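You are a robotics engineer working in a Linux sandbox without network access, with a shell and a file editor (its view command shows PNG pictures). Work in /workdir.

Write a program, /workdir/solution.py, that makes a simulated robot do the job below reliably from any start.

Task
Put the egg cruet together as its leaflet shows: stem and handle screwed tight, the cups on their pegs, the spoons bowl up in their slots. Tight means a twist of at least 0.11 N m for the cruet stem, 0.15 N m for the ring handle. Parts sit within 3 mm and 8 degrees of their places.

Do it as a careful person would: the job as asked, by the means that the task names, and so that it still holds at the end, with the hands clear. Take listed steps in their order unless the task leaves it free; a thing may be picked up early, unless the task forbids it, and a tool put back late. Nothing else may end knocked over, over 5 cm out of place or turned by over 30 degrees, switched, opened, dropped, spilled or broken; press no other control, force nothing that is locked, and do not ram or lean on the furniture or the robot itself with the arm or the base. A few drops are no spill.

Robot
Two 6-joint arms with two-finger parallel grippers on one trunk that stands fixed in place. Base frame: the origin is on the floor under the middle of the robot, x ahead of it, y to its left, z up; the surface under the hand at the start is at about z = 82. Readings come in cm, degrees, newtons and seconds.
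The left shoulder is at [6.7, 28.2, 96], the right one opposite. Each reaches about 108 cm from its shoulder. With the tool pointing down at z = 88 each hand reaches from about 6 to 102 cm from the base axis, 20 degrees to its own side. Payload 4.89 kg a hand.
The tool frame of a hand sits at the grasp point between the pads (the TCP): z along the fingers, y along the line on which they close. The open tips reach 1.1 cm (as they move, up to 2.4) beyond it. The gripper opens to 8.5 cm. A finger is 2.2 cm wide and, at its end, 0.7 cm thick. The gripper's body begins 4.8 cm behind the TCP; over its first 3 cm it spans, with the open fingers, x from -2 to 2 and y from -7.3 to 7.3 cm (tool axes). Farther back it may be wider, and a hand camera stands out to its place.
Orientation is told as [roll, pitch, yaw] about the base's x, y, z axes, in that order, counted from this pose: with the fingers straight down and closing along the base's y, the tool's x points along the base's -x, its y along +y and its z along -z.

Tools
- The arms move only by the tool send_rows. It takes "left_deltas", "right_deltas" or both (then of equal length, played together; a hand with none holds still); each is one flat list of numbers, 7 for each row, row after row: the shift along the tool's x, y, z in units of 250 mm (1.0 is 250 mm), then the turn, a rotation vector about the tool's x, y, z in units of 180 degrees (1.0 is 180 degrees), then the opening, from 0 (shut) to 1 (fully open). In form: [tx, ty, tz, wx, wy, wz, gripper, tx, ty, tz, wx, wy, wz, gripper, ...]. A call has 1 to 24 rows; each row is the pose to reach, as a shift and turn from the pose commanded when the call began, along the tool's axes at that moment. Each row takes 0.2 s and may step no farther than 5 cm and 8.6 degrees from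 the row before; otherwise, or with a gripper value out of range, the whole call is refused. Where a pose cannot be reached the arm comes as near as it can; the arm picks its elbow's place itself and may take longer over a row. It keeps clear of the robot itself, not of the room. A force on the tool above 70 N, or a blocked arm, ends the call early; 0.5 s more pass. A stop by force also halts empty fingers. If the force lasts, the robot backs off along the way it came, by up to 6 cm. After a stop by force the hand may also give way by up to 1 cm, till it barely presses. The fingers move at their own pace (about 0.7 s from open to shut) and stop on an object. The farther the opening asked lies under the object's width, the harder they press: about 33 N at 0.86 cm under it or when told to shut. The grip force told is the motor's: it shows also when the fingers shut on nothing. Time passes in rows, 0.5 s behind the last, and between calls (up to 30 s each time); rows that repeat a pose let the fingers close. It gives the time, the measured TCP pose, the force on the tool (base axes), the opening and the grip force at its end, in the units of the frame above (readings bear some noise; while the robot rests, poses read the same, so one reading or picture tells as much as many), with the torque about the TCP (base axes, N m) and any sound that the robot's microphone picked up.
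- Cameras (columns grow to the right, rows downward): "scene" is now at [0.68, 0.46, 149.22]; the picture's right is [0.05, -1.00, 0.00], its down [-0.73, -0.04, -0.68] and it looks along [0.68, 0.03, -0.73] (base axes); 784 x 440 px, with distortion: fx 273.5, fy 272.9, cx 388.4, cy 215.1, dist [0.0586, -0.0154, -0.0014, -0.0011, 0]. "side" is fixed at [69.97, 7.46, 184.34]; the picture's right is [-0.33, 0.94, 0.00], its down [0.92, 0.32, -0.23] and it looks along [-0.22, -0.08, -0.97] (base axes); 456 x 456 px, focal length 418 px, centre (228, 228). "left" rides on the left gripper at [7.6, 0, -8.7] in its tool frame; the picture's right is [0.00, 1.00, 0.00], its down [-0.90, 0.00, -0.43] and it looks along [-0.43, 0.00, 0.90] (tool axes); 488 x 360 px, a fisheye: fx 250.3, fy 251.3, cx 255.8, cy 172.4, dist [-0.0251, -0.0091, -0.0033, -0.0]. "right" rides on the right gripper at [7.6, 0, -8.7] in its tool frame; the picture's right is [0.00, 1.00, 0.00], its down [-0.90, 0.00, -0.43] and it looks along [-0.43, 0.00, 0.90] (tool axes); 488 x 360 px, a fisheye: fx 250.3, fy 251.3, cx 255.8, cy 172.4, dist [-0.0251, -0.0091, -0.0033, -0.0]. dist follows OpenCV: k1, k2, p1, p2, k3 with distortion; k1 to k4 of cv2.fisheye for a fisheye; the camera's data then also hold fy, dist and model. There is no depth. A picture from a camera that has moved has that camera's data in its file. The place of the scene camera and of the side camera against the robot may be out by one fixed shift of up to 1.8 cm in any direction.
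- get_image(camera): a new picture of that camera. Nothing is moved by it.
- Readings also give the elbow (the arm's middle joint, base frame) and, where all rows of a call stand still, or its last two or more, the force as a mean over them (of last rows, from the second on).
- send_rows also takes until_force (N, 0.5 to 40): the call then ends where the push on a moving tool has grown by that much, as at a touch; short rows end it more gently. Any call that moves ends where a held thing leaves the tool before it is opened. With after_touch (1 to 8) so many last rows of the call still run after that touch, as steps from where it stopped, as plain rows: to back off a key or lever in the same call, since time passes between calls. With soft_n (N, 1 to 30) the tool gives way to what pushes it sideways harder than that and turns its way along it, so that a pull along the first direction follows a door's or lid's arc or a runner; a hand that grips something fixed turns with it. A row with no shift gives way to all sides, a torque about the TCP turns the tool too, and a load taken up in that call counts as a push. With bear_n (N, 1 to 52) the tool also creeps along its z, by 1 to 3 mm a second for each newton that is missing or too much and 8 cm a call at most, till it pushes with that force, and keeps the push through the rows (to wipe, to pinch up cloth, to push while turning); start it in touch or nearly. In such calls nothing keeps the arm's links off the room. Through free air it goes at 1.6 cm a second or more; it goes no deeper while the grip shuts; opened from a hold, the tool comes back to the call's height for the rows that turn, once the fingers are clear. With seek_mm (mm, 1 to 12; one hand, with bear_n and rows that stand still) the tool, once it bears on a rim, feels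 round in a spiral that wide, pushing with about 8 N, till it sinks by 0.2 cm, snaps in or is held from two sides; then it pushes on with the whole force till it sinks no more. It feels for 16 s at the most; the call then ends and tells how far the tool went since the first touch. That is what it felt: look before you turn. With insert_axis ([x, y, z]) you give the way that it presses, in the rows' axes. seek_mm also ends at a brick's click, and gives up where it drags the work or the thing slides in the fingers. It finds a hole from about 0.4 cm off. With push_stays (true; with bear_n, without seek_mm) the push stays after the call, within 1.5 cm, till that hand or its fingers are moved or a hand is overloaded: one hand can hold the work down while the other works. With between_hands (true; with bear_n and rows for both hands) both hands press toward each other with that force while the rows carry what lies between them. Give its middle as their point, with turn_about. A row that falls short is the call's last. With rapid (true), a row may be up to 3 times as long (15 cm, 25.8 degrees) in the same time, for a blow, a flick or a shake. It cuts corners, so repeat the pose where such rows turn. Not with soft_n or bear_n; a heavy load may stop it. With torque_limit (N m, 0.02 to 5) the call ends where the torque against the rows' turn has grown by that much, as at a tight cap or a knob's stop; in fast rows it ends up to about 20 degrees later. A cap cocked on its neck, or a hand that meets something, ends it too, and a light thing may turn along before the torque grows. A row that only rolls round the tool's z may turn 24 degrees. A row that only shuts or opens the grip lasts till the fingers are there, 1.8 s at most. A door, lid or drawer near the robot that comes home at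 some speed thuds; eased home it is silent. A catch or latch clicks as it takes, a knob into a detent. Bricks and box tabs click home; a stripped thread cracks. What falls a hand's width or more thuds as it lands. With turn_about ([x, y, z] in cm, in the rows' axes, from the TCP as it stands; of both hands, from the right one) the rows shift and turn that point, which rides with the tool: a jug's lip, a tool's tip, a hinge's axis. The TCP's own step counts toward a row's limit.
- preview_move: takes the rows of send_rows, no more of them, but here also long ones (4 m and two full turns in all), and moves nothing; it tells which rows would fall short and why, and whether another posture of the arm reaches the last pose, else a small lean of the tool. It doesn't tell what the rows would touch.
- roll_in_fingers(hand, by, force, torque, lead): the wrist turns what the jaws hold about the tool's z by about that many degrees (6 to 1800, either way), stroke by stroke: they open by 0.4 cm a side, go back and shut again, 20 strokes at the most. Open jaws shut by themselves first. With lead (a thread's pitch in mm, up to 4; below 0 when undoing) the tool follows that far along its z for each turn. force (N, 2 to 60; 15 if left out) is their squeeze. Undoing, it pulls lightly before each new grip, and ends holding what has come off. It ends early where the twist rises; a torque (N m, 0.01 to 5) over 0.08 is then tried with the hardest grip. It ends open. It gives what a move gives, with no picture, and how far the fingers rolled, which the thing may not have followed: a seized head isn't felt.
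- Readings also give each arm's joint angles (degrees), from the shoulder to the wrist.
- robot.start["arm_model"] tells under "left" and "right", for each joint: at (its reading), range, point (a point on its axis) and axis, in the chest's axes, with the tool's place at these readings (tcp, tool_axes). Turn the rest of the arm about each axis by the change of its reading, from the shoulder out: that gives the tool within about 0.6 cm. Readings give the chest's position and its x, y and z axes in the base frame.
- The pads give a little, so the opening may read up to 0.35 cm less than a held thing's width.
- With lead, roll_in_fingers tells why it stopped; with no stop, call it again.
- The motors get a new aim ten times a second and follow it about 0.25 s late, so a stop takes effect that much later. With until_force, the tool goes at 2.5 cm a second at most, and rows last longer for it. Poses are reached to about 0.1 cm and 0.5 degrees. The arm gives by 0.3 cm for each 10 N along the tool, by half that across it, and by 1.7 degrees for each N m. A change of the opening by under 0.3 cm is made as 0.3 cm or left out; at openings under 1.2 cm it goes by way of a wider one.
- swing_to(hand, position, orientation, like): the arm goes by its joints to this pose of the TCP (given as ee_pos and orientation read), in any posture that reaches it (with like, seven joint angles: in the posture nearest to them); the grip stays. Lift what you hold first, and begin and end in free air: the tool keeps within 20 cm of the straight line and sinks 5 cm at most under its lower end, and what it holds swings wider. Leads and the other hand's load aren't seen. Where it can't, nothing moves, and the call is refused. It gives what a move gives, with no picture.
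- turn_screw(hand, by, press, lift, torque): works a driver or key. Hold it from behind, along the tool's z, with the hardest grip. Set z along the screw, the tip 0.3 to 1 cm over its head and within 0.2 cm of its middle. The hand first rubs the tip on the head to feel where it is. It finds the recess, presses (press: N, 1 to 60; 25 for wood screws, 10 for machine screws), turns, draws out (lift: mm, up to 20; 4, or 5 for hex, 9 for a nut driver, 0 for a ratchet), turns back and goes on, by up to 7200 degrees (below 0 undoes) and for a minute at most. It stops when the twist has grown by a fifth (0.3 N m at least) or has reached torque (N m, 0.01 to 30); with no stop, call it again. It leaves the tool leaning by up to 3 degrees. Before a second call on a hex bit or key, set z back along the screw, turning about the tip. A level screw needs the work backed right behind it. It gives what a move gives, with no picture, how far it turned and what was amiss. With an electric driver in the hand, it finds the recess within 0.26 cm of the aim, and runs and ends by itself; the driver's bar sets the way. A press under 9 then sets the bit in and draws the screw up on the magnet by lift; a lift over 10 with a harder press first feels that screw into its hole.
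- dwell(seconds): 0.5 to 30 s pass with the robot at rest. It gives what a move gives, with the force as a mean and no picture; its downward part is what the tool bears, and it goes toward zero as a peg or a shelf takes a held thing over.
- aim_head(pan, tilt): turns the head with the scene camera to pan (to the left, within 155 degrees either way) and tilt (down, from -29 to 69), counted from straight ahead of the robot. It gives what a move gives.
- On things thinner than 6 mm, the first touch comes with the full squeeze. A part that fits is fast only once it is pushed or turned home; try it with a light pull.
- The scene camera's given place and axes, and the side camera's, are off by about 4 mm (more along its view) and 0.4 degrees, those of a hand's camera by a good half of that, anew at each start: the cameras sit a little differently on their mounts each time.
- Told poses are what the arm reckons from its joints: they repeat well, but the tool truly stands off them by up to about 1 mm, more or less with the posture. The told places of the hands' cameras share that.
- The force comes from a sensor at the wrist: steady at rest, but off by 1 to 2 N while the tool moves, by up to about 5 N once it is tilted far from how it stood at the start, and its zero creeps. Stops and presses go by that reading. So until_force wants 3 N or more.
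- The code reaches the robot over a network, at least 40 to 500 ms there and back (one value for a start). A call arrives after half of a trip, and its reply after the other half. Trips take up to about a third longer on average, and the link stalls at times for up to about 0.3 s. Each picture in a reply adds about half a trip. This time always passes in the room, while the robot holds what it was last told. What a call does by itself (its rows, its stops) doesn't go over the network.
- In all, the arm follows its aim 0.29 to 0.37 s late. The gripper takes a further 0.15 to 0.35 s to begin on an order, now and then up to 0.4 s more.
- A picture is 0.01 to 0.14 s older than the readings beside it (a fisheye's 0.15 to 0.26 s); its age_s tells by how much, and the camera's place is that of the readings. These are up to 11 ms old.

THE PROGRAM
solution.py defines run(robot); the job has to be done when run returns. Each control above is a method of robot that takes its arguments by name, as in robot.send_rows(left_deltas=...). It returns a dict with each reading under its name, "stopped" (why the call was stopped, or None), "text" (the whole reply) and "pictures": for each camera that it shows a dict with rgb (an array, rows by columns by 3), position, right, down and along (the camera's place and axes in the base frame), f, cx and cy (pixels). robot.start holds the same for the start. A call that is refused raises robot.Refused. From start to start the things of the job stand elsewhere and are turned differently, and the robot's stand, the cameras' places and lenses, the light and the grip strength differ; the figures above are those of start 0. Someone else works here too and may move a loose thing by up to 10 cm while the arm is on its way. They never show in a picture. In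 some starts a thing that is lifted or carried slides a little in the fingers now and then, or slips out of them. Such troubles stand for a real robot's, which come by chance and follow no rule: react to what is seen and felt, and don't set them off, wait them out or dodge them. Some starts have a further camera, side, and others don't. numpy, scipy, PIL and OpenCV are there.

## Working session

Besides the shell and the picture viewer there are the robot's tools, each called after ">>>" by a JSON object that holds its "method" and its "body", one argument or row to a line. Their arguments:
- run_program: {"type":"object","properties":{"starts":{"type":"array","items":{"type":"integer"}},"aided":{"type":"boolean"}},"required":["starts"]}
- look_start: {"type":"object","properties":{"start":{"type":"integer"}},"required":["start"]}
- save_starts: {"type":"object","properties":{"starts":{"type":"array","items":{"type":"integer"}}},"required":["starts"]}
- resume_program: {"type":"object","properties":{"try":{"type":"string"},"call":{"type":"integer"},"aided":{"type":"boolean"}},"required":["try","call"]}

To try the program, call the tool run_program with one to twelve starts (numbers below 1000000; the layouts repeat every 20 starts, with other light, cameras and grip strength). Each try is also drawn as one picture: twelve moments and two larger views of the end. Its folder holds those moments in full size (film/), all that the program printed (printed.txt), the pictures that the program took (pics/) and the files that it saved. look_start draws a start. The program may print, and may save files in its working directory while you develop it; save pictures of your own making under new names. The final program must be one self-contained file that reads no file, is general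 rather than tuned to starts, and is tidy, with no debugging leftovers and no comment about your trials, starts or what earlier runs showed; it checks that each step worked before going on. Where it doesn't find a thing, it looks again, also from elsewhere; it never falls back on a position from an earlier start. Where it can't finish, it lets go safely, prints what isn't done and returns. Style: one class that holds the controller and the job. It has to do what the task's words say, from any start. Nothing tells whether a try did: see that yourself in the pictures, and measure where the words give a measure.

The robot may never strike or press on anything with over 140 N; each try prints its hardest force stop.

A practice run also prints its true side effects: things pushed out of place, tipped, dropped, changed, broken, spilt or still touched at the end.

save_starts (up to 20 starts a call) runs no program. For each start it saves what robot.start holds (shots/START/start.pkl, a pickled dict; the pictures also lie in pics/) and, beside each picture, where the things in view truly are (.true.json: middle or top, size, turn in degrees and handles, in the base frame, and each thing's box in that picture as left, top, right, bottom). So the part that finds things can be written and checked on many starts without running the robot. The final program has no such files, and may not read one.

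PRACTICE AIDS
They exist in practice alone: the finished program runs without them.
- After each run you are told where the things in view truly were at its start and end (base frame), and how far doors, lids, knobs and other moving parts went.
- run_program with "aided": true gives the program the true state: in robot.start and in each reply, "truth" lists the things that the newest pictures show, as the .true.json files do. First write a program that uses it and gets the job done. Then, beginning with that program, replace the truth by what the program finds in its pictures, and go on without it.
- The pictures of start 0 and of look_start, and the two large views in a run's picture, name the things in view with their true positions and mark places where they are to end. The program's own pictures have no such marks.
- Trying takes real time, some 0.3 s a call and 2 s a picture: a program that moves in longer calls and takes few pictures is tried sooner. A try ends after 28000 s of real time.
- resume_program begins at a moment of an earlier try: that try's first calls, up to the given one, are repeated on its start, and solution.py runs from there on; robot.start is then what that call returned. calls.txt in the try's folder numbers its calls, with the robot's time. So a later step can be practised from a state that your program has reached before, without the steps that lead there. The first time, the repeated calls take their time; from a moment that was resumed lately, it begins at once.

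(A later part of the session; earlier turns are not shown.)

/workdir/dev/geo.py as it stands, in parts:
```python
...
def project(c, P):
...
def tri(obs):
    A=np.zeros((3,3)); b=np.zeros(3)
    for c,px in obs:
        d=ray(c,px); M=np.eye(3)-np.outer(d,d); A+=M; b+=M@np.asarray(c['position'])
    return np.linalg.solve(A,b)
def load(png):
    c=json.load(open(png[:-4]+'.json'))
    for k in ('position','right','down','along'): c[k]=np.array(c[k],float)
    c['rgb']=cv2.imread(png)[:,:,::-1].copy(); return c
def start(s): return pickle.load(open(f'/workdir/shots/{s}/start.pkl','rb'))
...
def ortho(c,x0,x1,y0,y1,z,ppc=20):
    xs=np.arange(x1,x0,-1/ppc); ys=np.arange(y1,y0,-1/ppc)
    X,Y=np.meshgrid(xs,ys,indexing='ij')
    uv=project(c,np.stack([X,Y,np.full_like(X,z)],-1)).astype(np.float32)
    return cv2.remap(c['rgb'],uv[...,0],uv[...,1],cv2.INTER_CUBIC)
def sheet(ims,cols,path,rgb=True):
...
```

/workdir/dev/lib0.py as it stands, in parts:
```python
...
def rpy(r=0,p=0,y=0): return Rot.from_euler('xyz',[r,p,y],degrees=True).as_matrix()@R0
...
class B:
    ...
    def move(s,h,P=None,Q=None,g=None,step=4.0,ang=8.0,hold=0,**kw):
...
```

View /workdir/v/a.png

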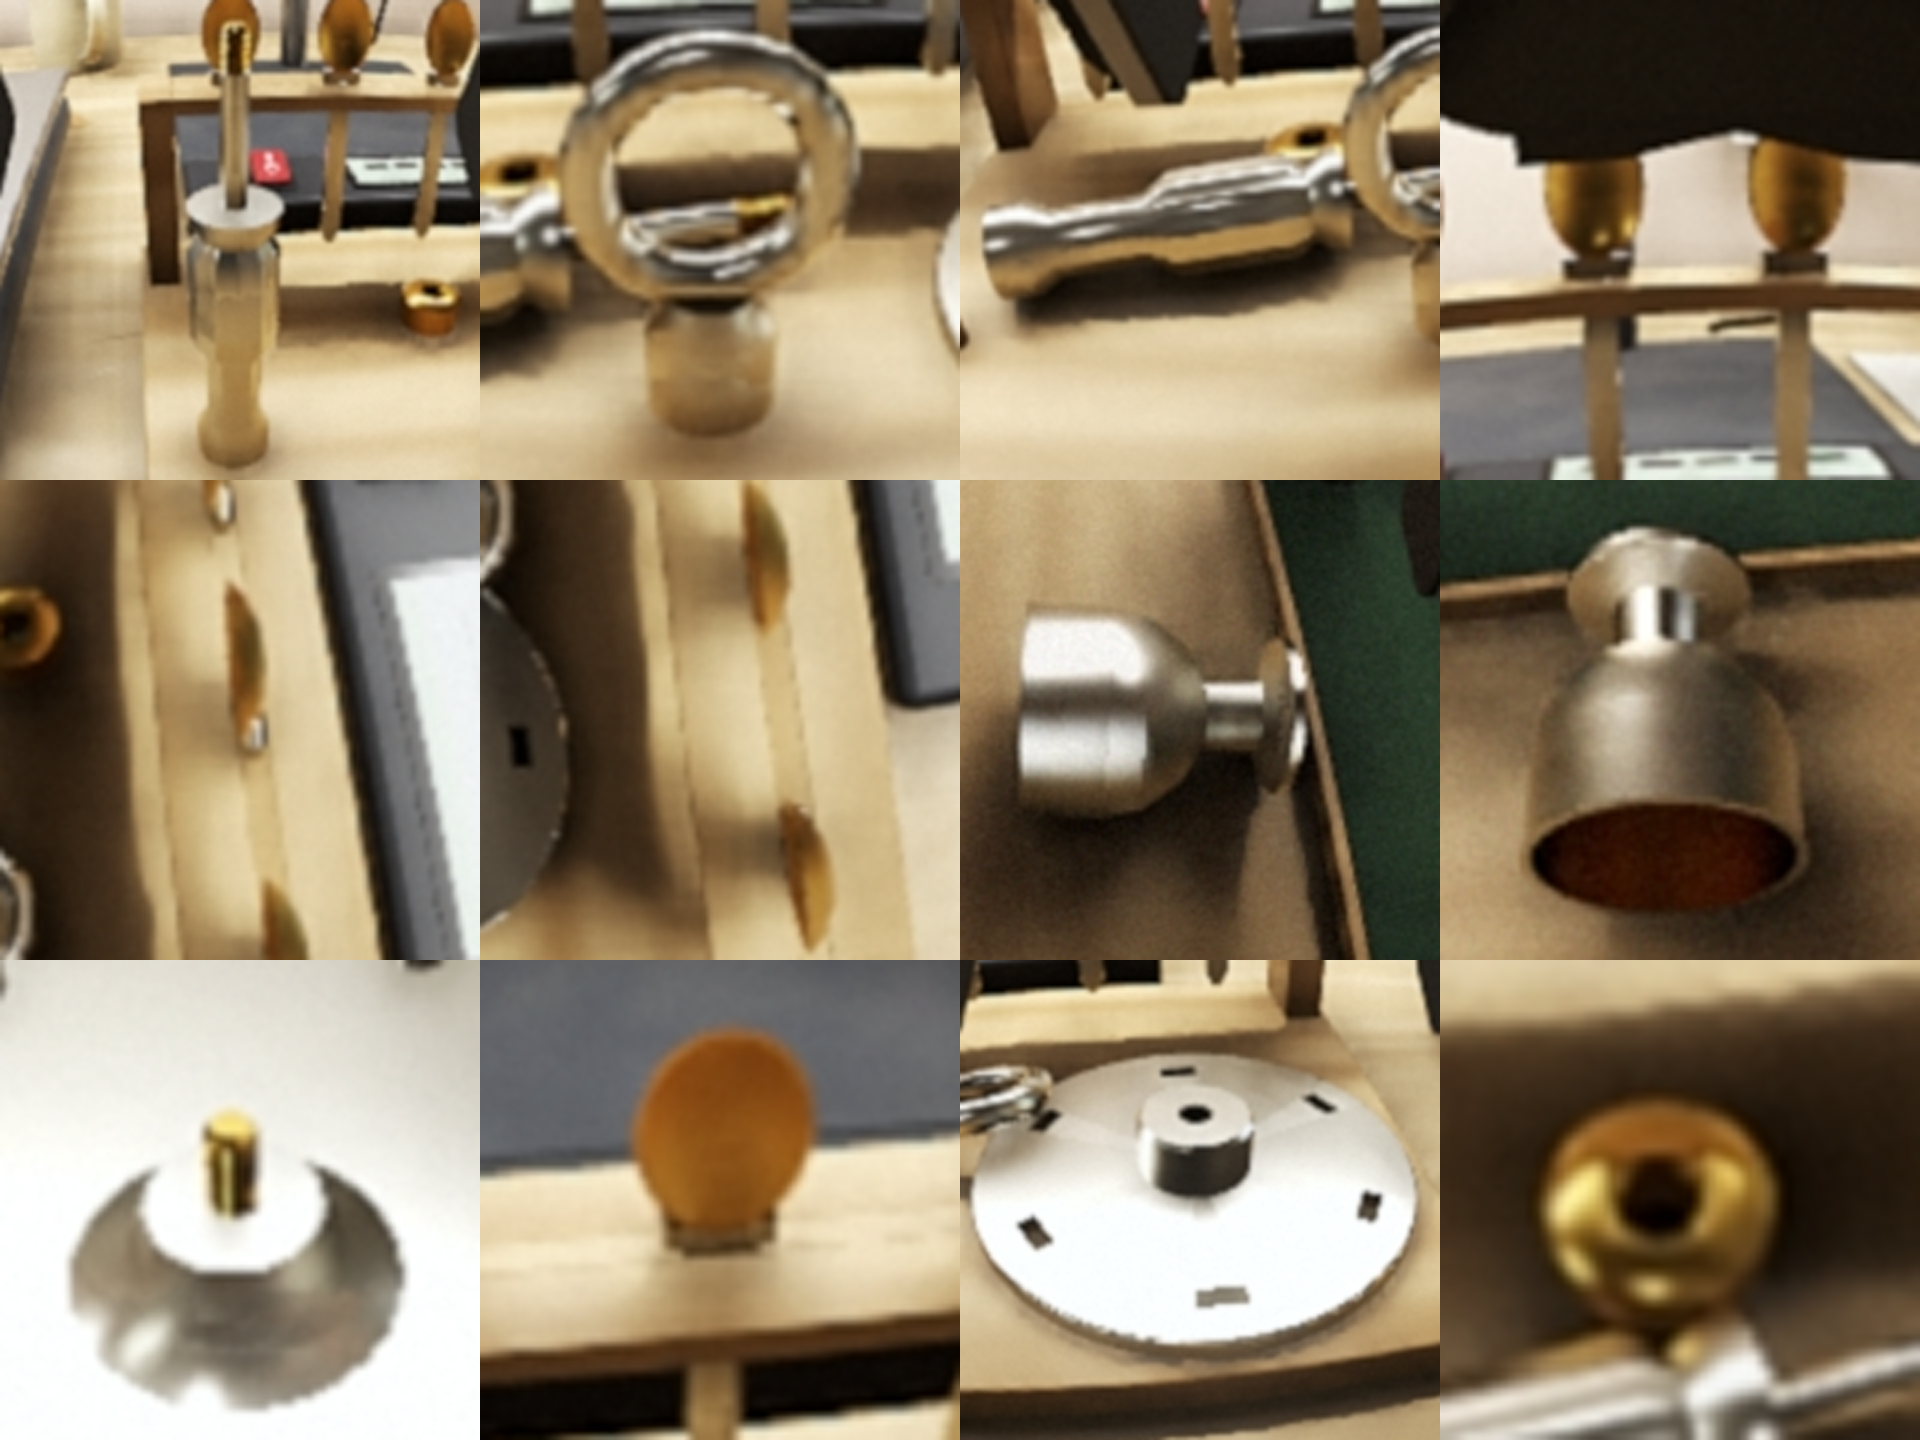

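```bash
cd /workdir/dev; cat >> geo.py <<'EOF'
def plane(c,o,ex,ey,w,h,ppc=60,grid=1.0):
    """picture of the plane through o; ex to the right, ey up; w,h = (min,max)"""
    xs=np.arange(w[0],w[1],1/ppc); ys=np.arange(h[1],h[0],-1/ppc)
    X,Y=np.meshgrid(xs,ys)
    uv=project(c,np.asarray(o,float)+X[...,None]*np.asarray(ex,float)+Y[...,None]*np.asarray(ey,float)).astype(np.float32)
    im=cv2.remap(c['rgb'],uv[...,0],uv[...,1],cv2.INTER_CUBIC)
    if grid:
        for x in np.arange(np.ceil(w[0]/grid)*grid,w[1],grid):
            for y in np.arange(np.ceil(h[0]/grid)*grid,h[1],grid):
                cv2.drawMarker(im,(int(round((x-w[0])*ppc)),int(round((h[1]-y)*ppc))),(255,0,0) if x==0 or y==0 else (0,160,255),cv2.MARKER_CROSS,5,1)
        for y in np.arange(np.ceil(h[0]),h[1]): cv2.putText(im,'%d'%y,(0,int((h[1]-y)*ppc)),0,0.4,(255,0,255),1)
    return im
def facing(c,p):
    d=np.asarray(p,float)-c['position']; d[2]=0; d/=np.linalg.norm(d); return np.array([d[1],-d[0],0])
EOF
python3 -c "
from geo import *
fs=sorted(glob.glob('../runs/004_start9/pics/*.png'))[4:]
C=[load(f) for f in fs]
Z=[0,0,1]
ims=[]
def v(i,p,w,h): ims.append(plane(C[i],[p[0],p[1],0],facing(C[i],[p[0],p[1],0]),Z,w,h,70,0.5))
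v(0,[53.7,31.5],(-2.5,2.5),(82,95))
v(1,[54.9,21.1],(-2.5,2.5),(82,95))
ims.append(plane(C[1],[64.2,23.7,0],[0.122,-0.993,0],Z,(-2.5,2.5),(82,95),70,0.5))
ims.append(plane(C[3],[64.2,23.7,0],[0.122,-0.993,0],Z,(-2.5,2.5),(82,95),70,0.5))
v(11,[65.4,-22.4],(-2.5,2.5),(82,95))
# stud
p=tri([(C[7],[487-222,359-201]),(C[8],[487-223,359-185])]); print('stud top',p)
for a,b in [((136,213),(107,213)),((187,285),(156,307)),((277,274),(313,295)),((306,194),(334,192))]:
    print(tri([(C[7],[487-a[0],359-a[1]]),(C[8],[487-b[0],359-b[1]])]))
sheet(ims,5,'../v/a.png')
sheet([plane(C[7],[p[0],p[1],83.3],[0,-1,0],[1,0,0],(-10,10),(-10,10),45),plane(C[5],[56.7,12.5,83.3],[0,-1,0],[1,0,0],(-6,6),(-6,6),75,.5)],2,'../v/b.png')
"
```

```text
stud top [64.42228241 -5.3678157  85.63494604]
[63.75873242  1.61492106 83.98344832]
[58.33168262 -2.79109999 84.74191167]
[59.08860049 -9.43743516 84.1265363 ]
[ 65.25488844 -11.96720035  84.24493258]
```

View /workdir/v/a.png

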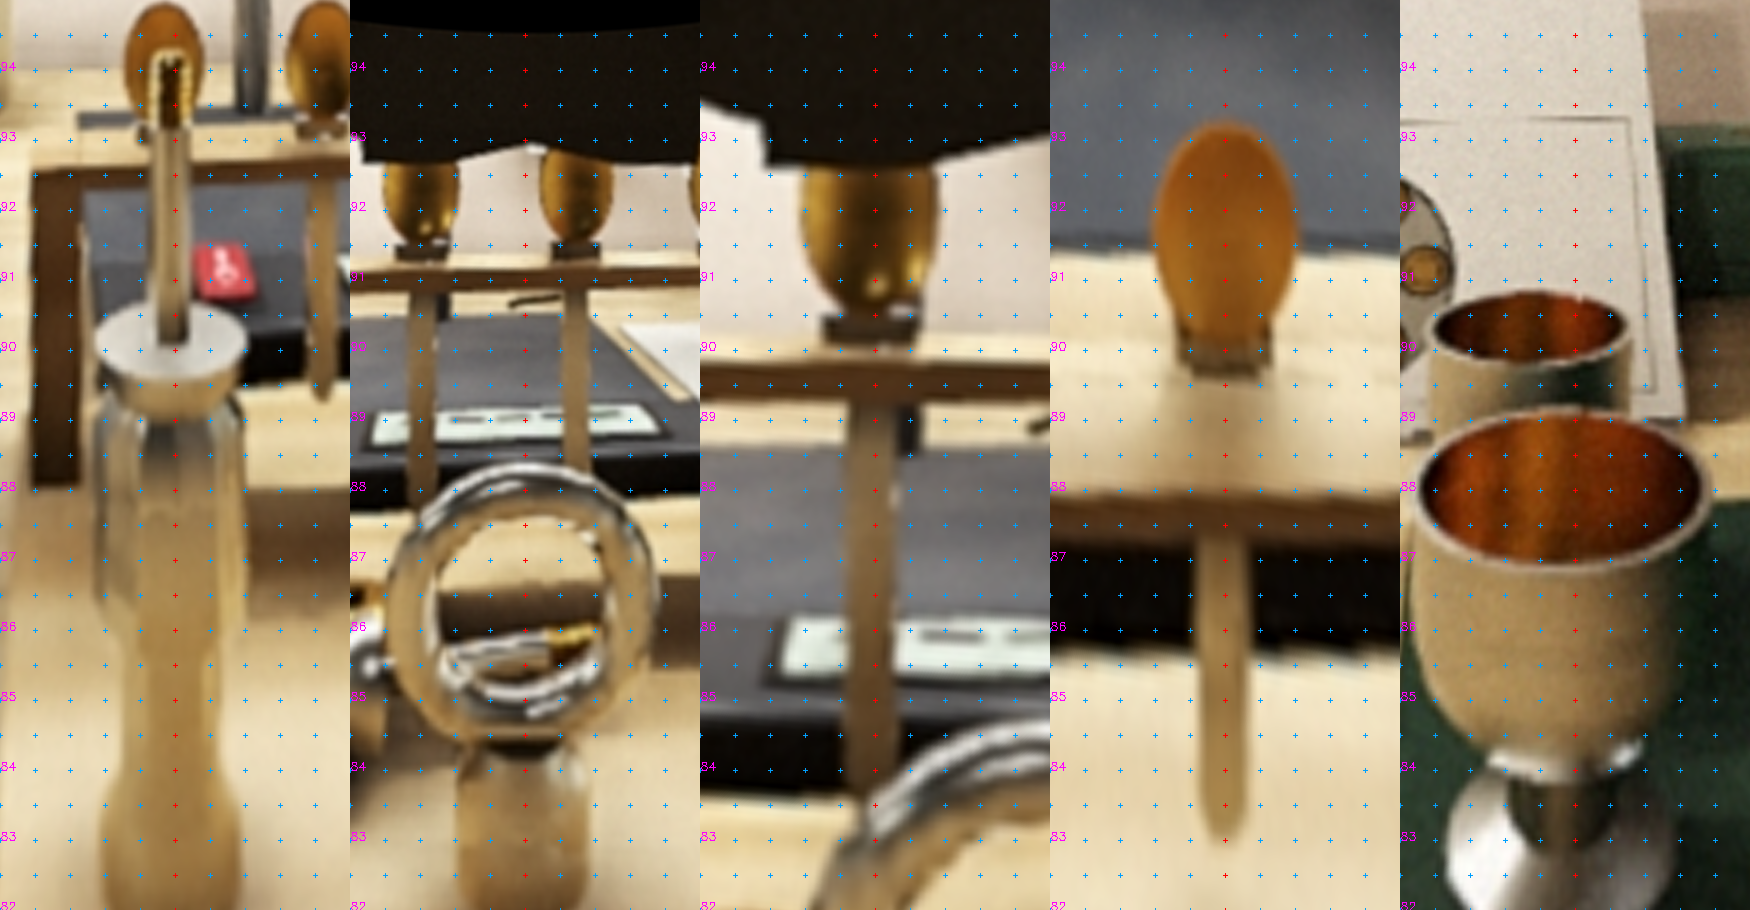

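View /workdir/v/b.png

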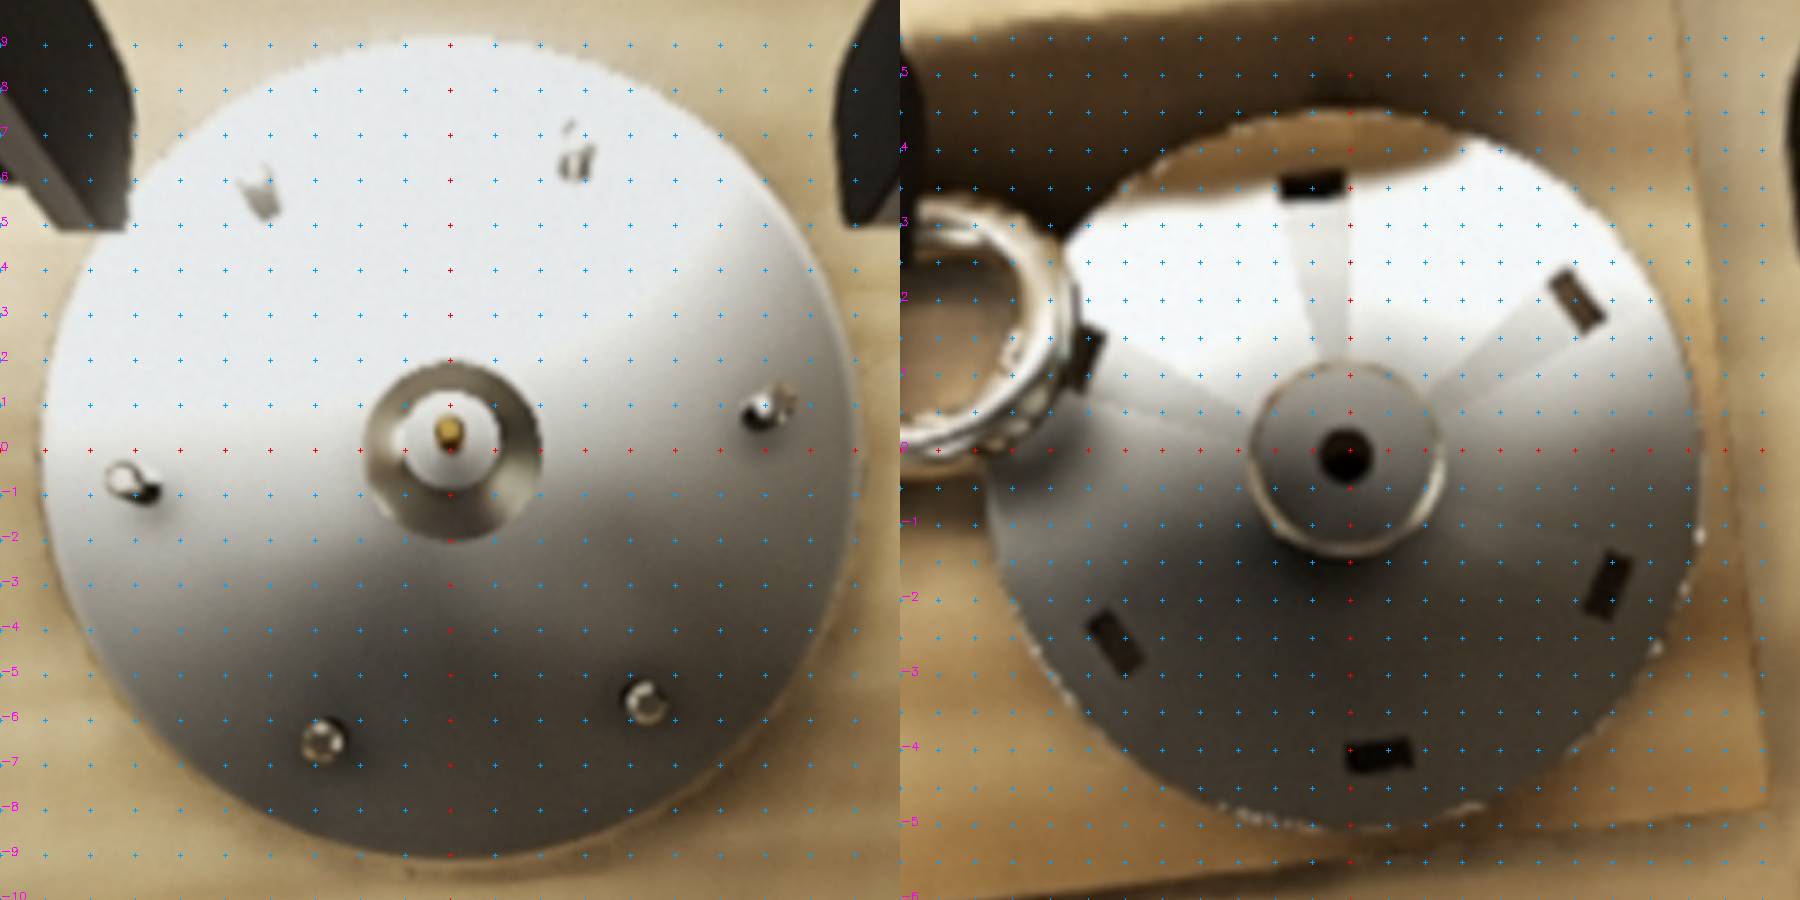

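```bash
cd /workdir
cd dev; cat > t_base.py <<'EOF'
from geo import *
def field(rgb,sig=1.0,eps=0.012):
    im=cv2.GaussianBlur(np.log(rgb.astype(np.float32)+25),(0,0),sig)
    gx=cv2.Sobel(im,cv2.CV_32F,1,0,scale=1/8); gy=cv2.Sobel(im,cv2.CV_32F,0,1,scale=1/8)
    a=(gx*gx).mean(2); b=(gx*gy).mean(2); c=(gy*gy).mean(2); e=a+c+1e-12
    m=1/(np.sqrt(e)*(np.sqrt(cv2.GaussianBlur(e,(0,0),3))+eps))
    return (a-c)*m,2*b*m
def ringmap(c,xs,ys,z,r,step):
    X,Y=np.meshgrid(xs,ys)
    uv=project(c,np.stack([X,Y,np.full_like(X,z)],-1)).astype(np.float32)
    im=cv2.remap(c['rgb'],uv[...,0],uv[...,1],cv2.INTER_LINEAR,borderMode=cv2.BORDER_REPLICATE)
    A,Bq=field(im)
    n=int(r/step)+4; u,v=np.meshgrid(np.arange(-n,n+1),np.arange(-n,n+1))
    w=np.exp(-0.5*((np.hypot(u,v)-r/step)/1.0)**2); w/=w.sum(); ph=2*np.arctan2(v,u)
    return cv2.filter2D(A,-1,w*np.cos(ph))+cv2.filter2D(Bq,-1,w*np.sin(ph))
if __name__=='__main__':
  for s in range(20):
    d=start(s)['pictures']; step=0.3
    xs=np.arange(25,110,step); ys=np.arange(-70,60,step); out=[]
    tot=0
    for k in ('scene','left','right'):
        m=ringmap(d[k],xs,ys,83.2,9.0,step); j,i=np.unravel_index(m.argmax(),m.shape); out.append('%s %.1f %.1f %.2f'%(k,xs[i],ys[j],m.max()))
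        tot=tot+cv2.GaussianBlur(cv2.dilate(m,np.ones((5,5))),(0,0),1)
    j,i=np.unravel_index(tot.argmax(),tot.shape); best=tot.max(); tot[max(0,j-12):j+12,max(0,i-12):i+12]=0
    print(s,out,'%.1f %.1f %.2f second %.2f'%(xs[i],ys[j],best,tot.max()))
EOF
python3 t_base.py
```

```text
0 ['scene 61.9 -2.8 1.02', 'left 61.6 -2.8 1.16', 'right 61.6 -1.9 0.96'] 61.6 -2.5 3.10 second 0.93
1 ['scene 66.1 -22.3 0.87', 'left 65.2 -20.8 0.70', 'right 65.5 -21.4 1.08'] 65.5 -21.7 2.55 second 0.92
2 ['scene 70.3 -13.9 0.69', 'left 67.6 -12.7 1.01', 'right 67.3 -13.0 1.02'] 67.3 -13.0 2.49 second 1.01
3 ['scene 62.8 -27.4 0.79', 'left 62.2 -27.4 0.71', 'right 62.2 -27.4 0.82'] 62.5 -27.4 2.31 second 0.89
4 ['scene 67.0 -10.3 0.88', 'left 65.2 -11.2 0.91', 'right 65.2 -10.9 0.80'] 65.8 -10.9 2.27 second 0.93
5 ['scene 61.3 -7.3 1.02', 'left 60.7 -8.2 0.94', 'right 60.7 -7.0 0.94'] 61.0 -7.6 2.80 second 1.05
6 ['scene 65.5 -6.7 0.86', 'left 64.6 -7.9 0.84', 'right 64.3 -7.3 1.00'] 64.9 -7.3 2.54 second 0.97
7 ['scene 79.3 -6.4 0.81', 'left 76.3 -7.3 0.68', 'right 76.9 -8.5 0.90'] 76.6 -7.9 2.02 second 0.86
8 ['scene 60.7 -9.1 0.98', 'left 60.7 -10.0 1.16', 'right 60.4 -8.8 1.00'] 60.4 -9.4 3.03 second 0.95
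9 ['scene 64.9 -4.9 0.88', 'left 64.6 -5.5 0.98', 'right 64.6 -5.2 0.91'] 64.6 -5.2 2.76 second 1.01
10 ['scene 62.8 -18.7 0.88', 'left 61.0 -19.6 1.03', 'right 61.0 -19.3 0.94'] 61.6 -19.0 2.69 second 0.90
11 ['scene 62.2 -7.9 1.04', 'left 61.3 -7.3 0.97', 'right 61.3 -7.3 1.13'] 61.6 -7.6 3.08 second 0.90
12 ['scene 70.3 -2.5 0.94', 'left 67.9 -3.1 0.95', 'right 67.9 -2.8 0.92'] 68.5 -2.8 2.43 second 1.00
13 ['scene 70.3 -9.1 0.89', 'left 68.2 -8.8 0.97', 'right 68.2 -9.4 1.08'] 68.8 -9.1 2.63 second 1.11
14 ['scene 79.6 -8.2 0.92', 'left 76.3 -6.4 0.59', 'right 78.1 -7.3 0.83'] 78.7 -7.3 2.05 second 1.22
15 ['scene 82.0 -7.9 0.82', 'left 79.6 -6.7 1.00', 'right 80.2 -7.0 0.78'] 79.9 -7.0 2.26 second 0.92
16 ['scene 59.8 -23.8 0.94', 'left 59.2 -23.5 0.84', 'right 59.5 -22.9 0.99'] 59.5 -23.5 2.72 second 0.86
17 ['scene 70.9 -6.4 0.89', 'left 68.8 -5.8 1.07', 'right 68.8 -5.5 0.70'] 68.5 -5.8 2.29 second 1.09
18 ['scene 58.6 -17.5 1.05', 'left 57.7 -16.6 1.04', 'right 57.7 -16.6 0.99'] 58.0 -16.9 3.02 second 1.05
19 ['scene 70.3 -1.3 0.84', 'left 67.3 -1.6 1.06', 'right 67.3 -1.3 0.96'] 67.3 -1.6 2.56 second 1.20
```

```bash
cd /workdir/dev; python3 -c "
from geo import *
d=start(0)['pictures']
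c=load('../runs/003_start0/pics/005_right.png')
print('scanner head',tri([(d['scene'],[322,90]),(c,[487-45,359-122])]))
c2=load('../runs/003_start0/pics/012_right.png')
print('press arm top',tri([(load('../runs/003_start0/pics/009_right.png'),[487-470,359-85]),(c2,[487-410,359-80])]))
print('leaflet TL',tri([(c,[487-146,359-131]),(load('../runs/003_start0/pics/007_right.png'),[487-44,359-139])]))
print('leaflet TR',tri([(load('../runs/003_start0/pics/009_right.png'),[487-368,359-133]),(c2,[487-268,359-128])]))
ims=[ortho(start(s)['pictures'][k],35,105,-70,55,82,7) for s,k in ((11,'side'),(11,'scene'),(3,'side'),(3,'scene'))]
sheet(ims,2,'../v/a.png')
"
```

```text
scanner head [ 91.26557703  26.86143178 110.46044849]
press arm top [ 84.55473213 -32.39951603 114.31606199]
leaflet TL [ 87.20923352  13.96398516 108.98511467]
leaflet TR [ 89.33521583 -23.60572333 108.52012274]
```

View /workdir/v/a.png

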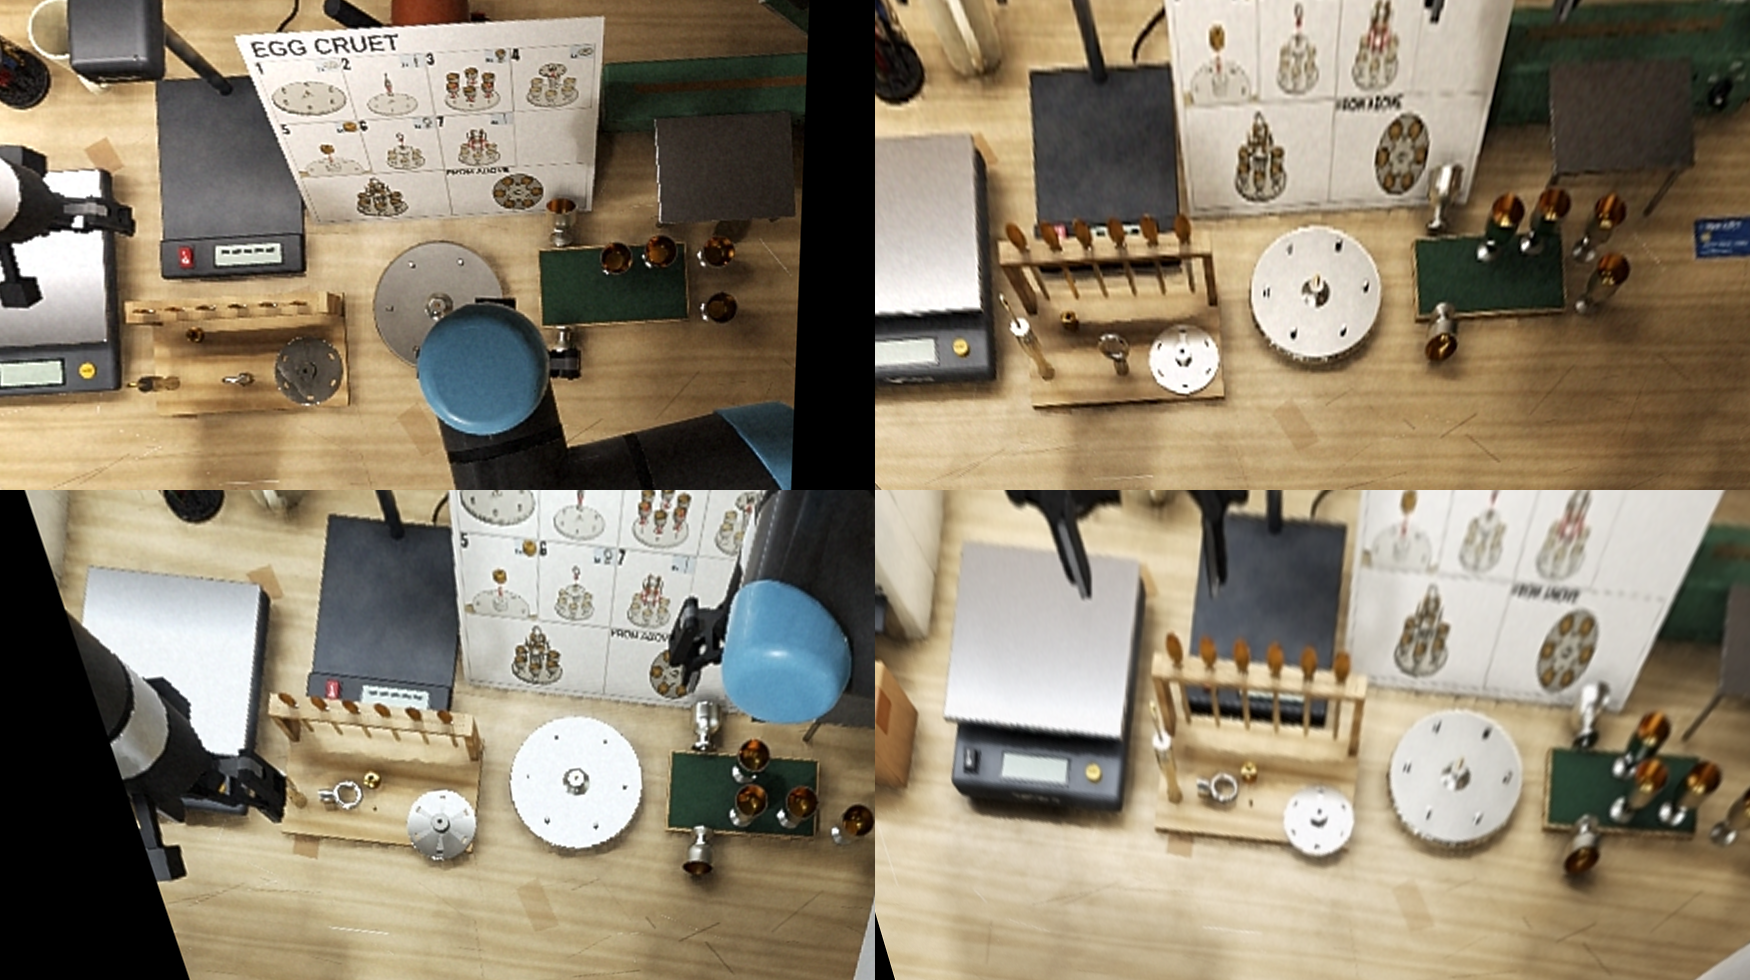

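```bash
cd /workdir; cat > dev/e3.py <<'EOF'
def find_base(pics):
    step=0.3; xs=np.arange(25,110,step); ys=np.arange(-70,60,step); tot=0
    for k in ('scene','left','right'):
        tot=tot+cv2.GaussianBlur(cv2.dilate(ringmap(pics[k],xs,ys,83.2,9.0,step),np.ones((5,5))),(0,0),1)
    j,i=np.unravel_index(tot.argmax(),tot.shape); return np.array([xs[i],ys[j],0])
def run(robot):
    b=B(robot); c=find_base(robot.start['pictures']); print(c)
    b.move('right',c+[-10,-45,112])
    for h,sg in (('left',1),('right',-1)):
        for dx,dy,z,yaw in ((-4,32,104,0),(-4,20,102,-50),(-6,10,104,-110),(0,0,100,-50),(3,0,97,0),(-2,8,102,55),(-3,26,104,115),(2,26,102,55),(-8,24,102,0)):
            b.move(h,c+[dx,dy*sg,z],rpy(0,0,yaw*sg),hold=2); b.r.get_image(camera=h)
            print(h,yaw*sg,b.st[h+'_joint angles'],b.st[h+'_ee_pos'],b.st[h+'_orientation'])
        b.move(h,c+[-10,45*sg,112],rpy(0,0,0))
EOF
cat > dev/mk.sh <<'EOF'
#!/bin/bash
# mk.sh files... : concatenate into solution.py
cd /workdir/dev; cat "$@" | grep -v '^from geo' > ../solution.py
EOF
chmod +x dev/mk.sh; cd dev; sed -n '1,/^def tri/p' geo.py | head -n -1 > geo0.py; sed -n '1,/^if __name__/p' t_base.py | head -n -1 > ring0.py; ./mk.sh geo0.py ring0.py lib0.py e3.py
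```

```text
(no output)
```

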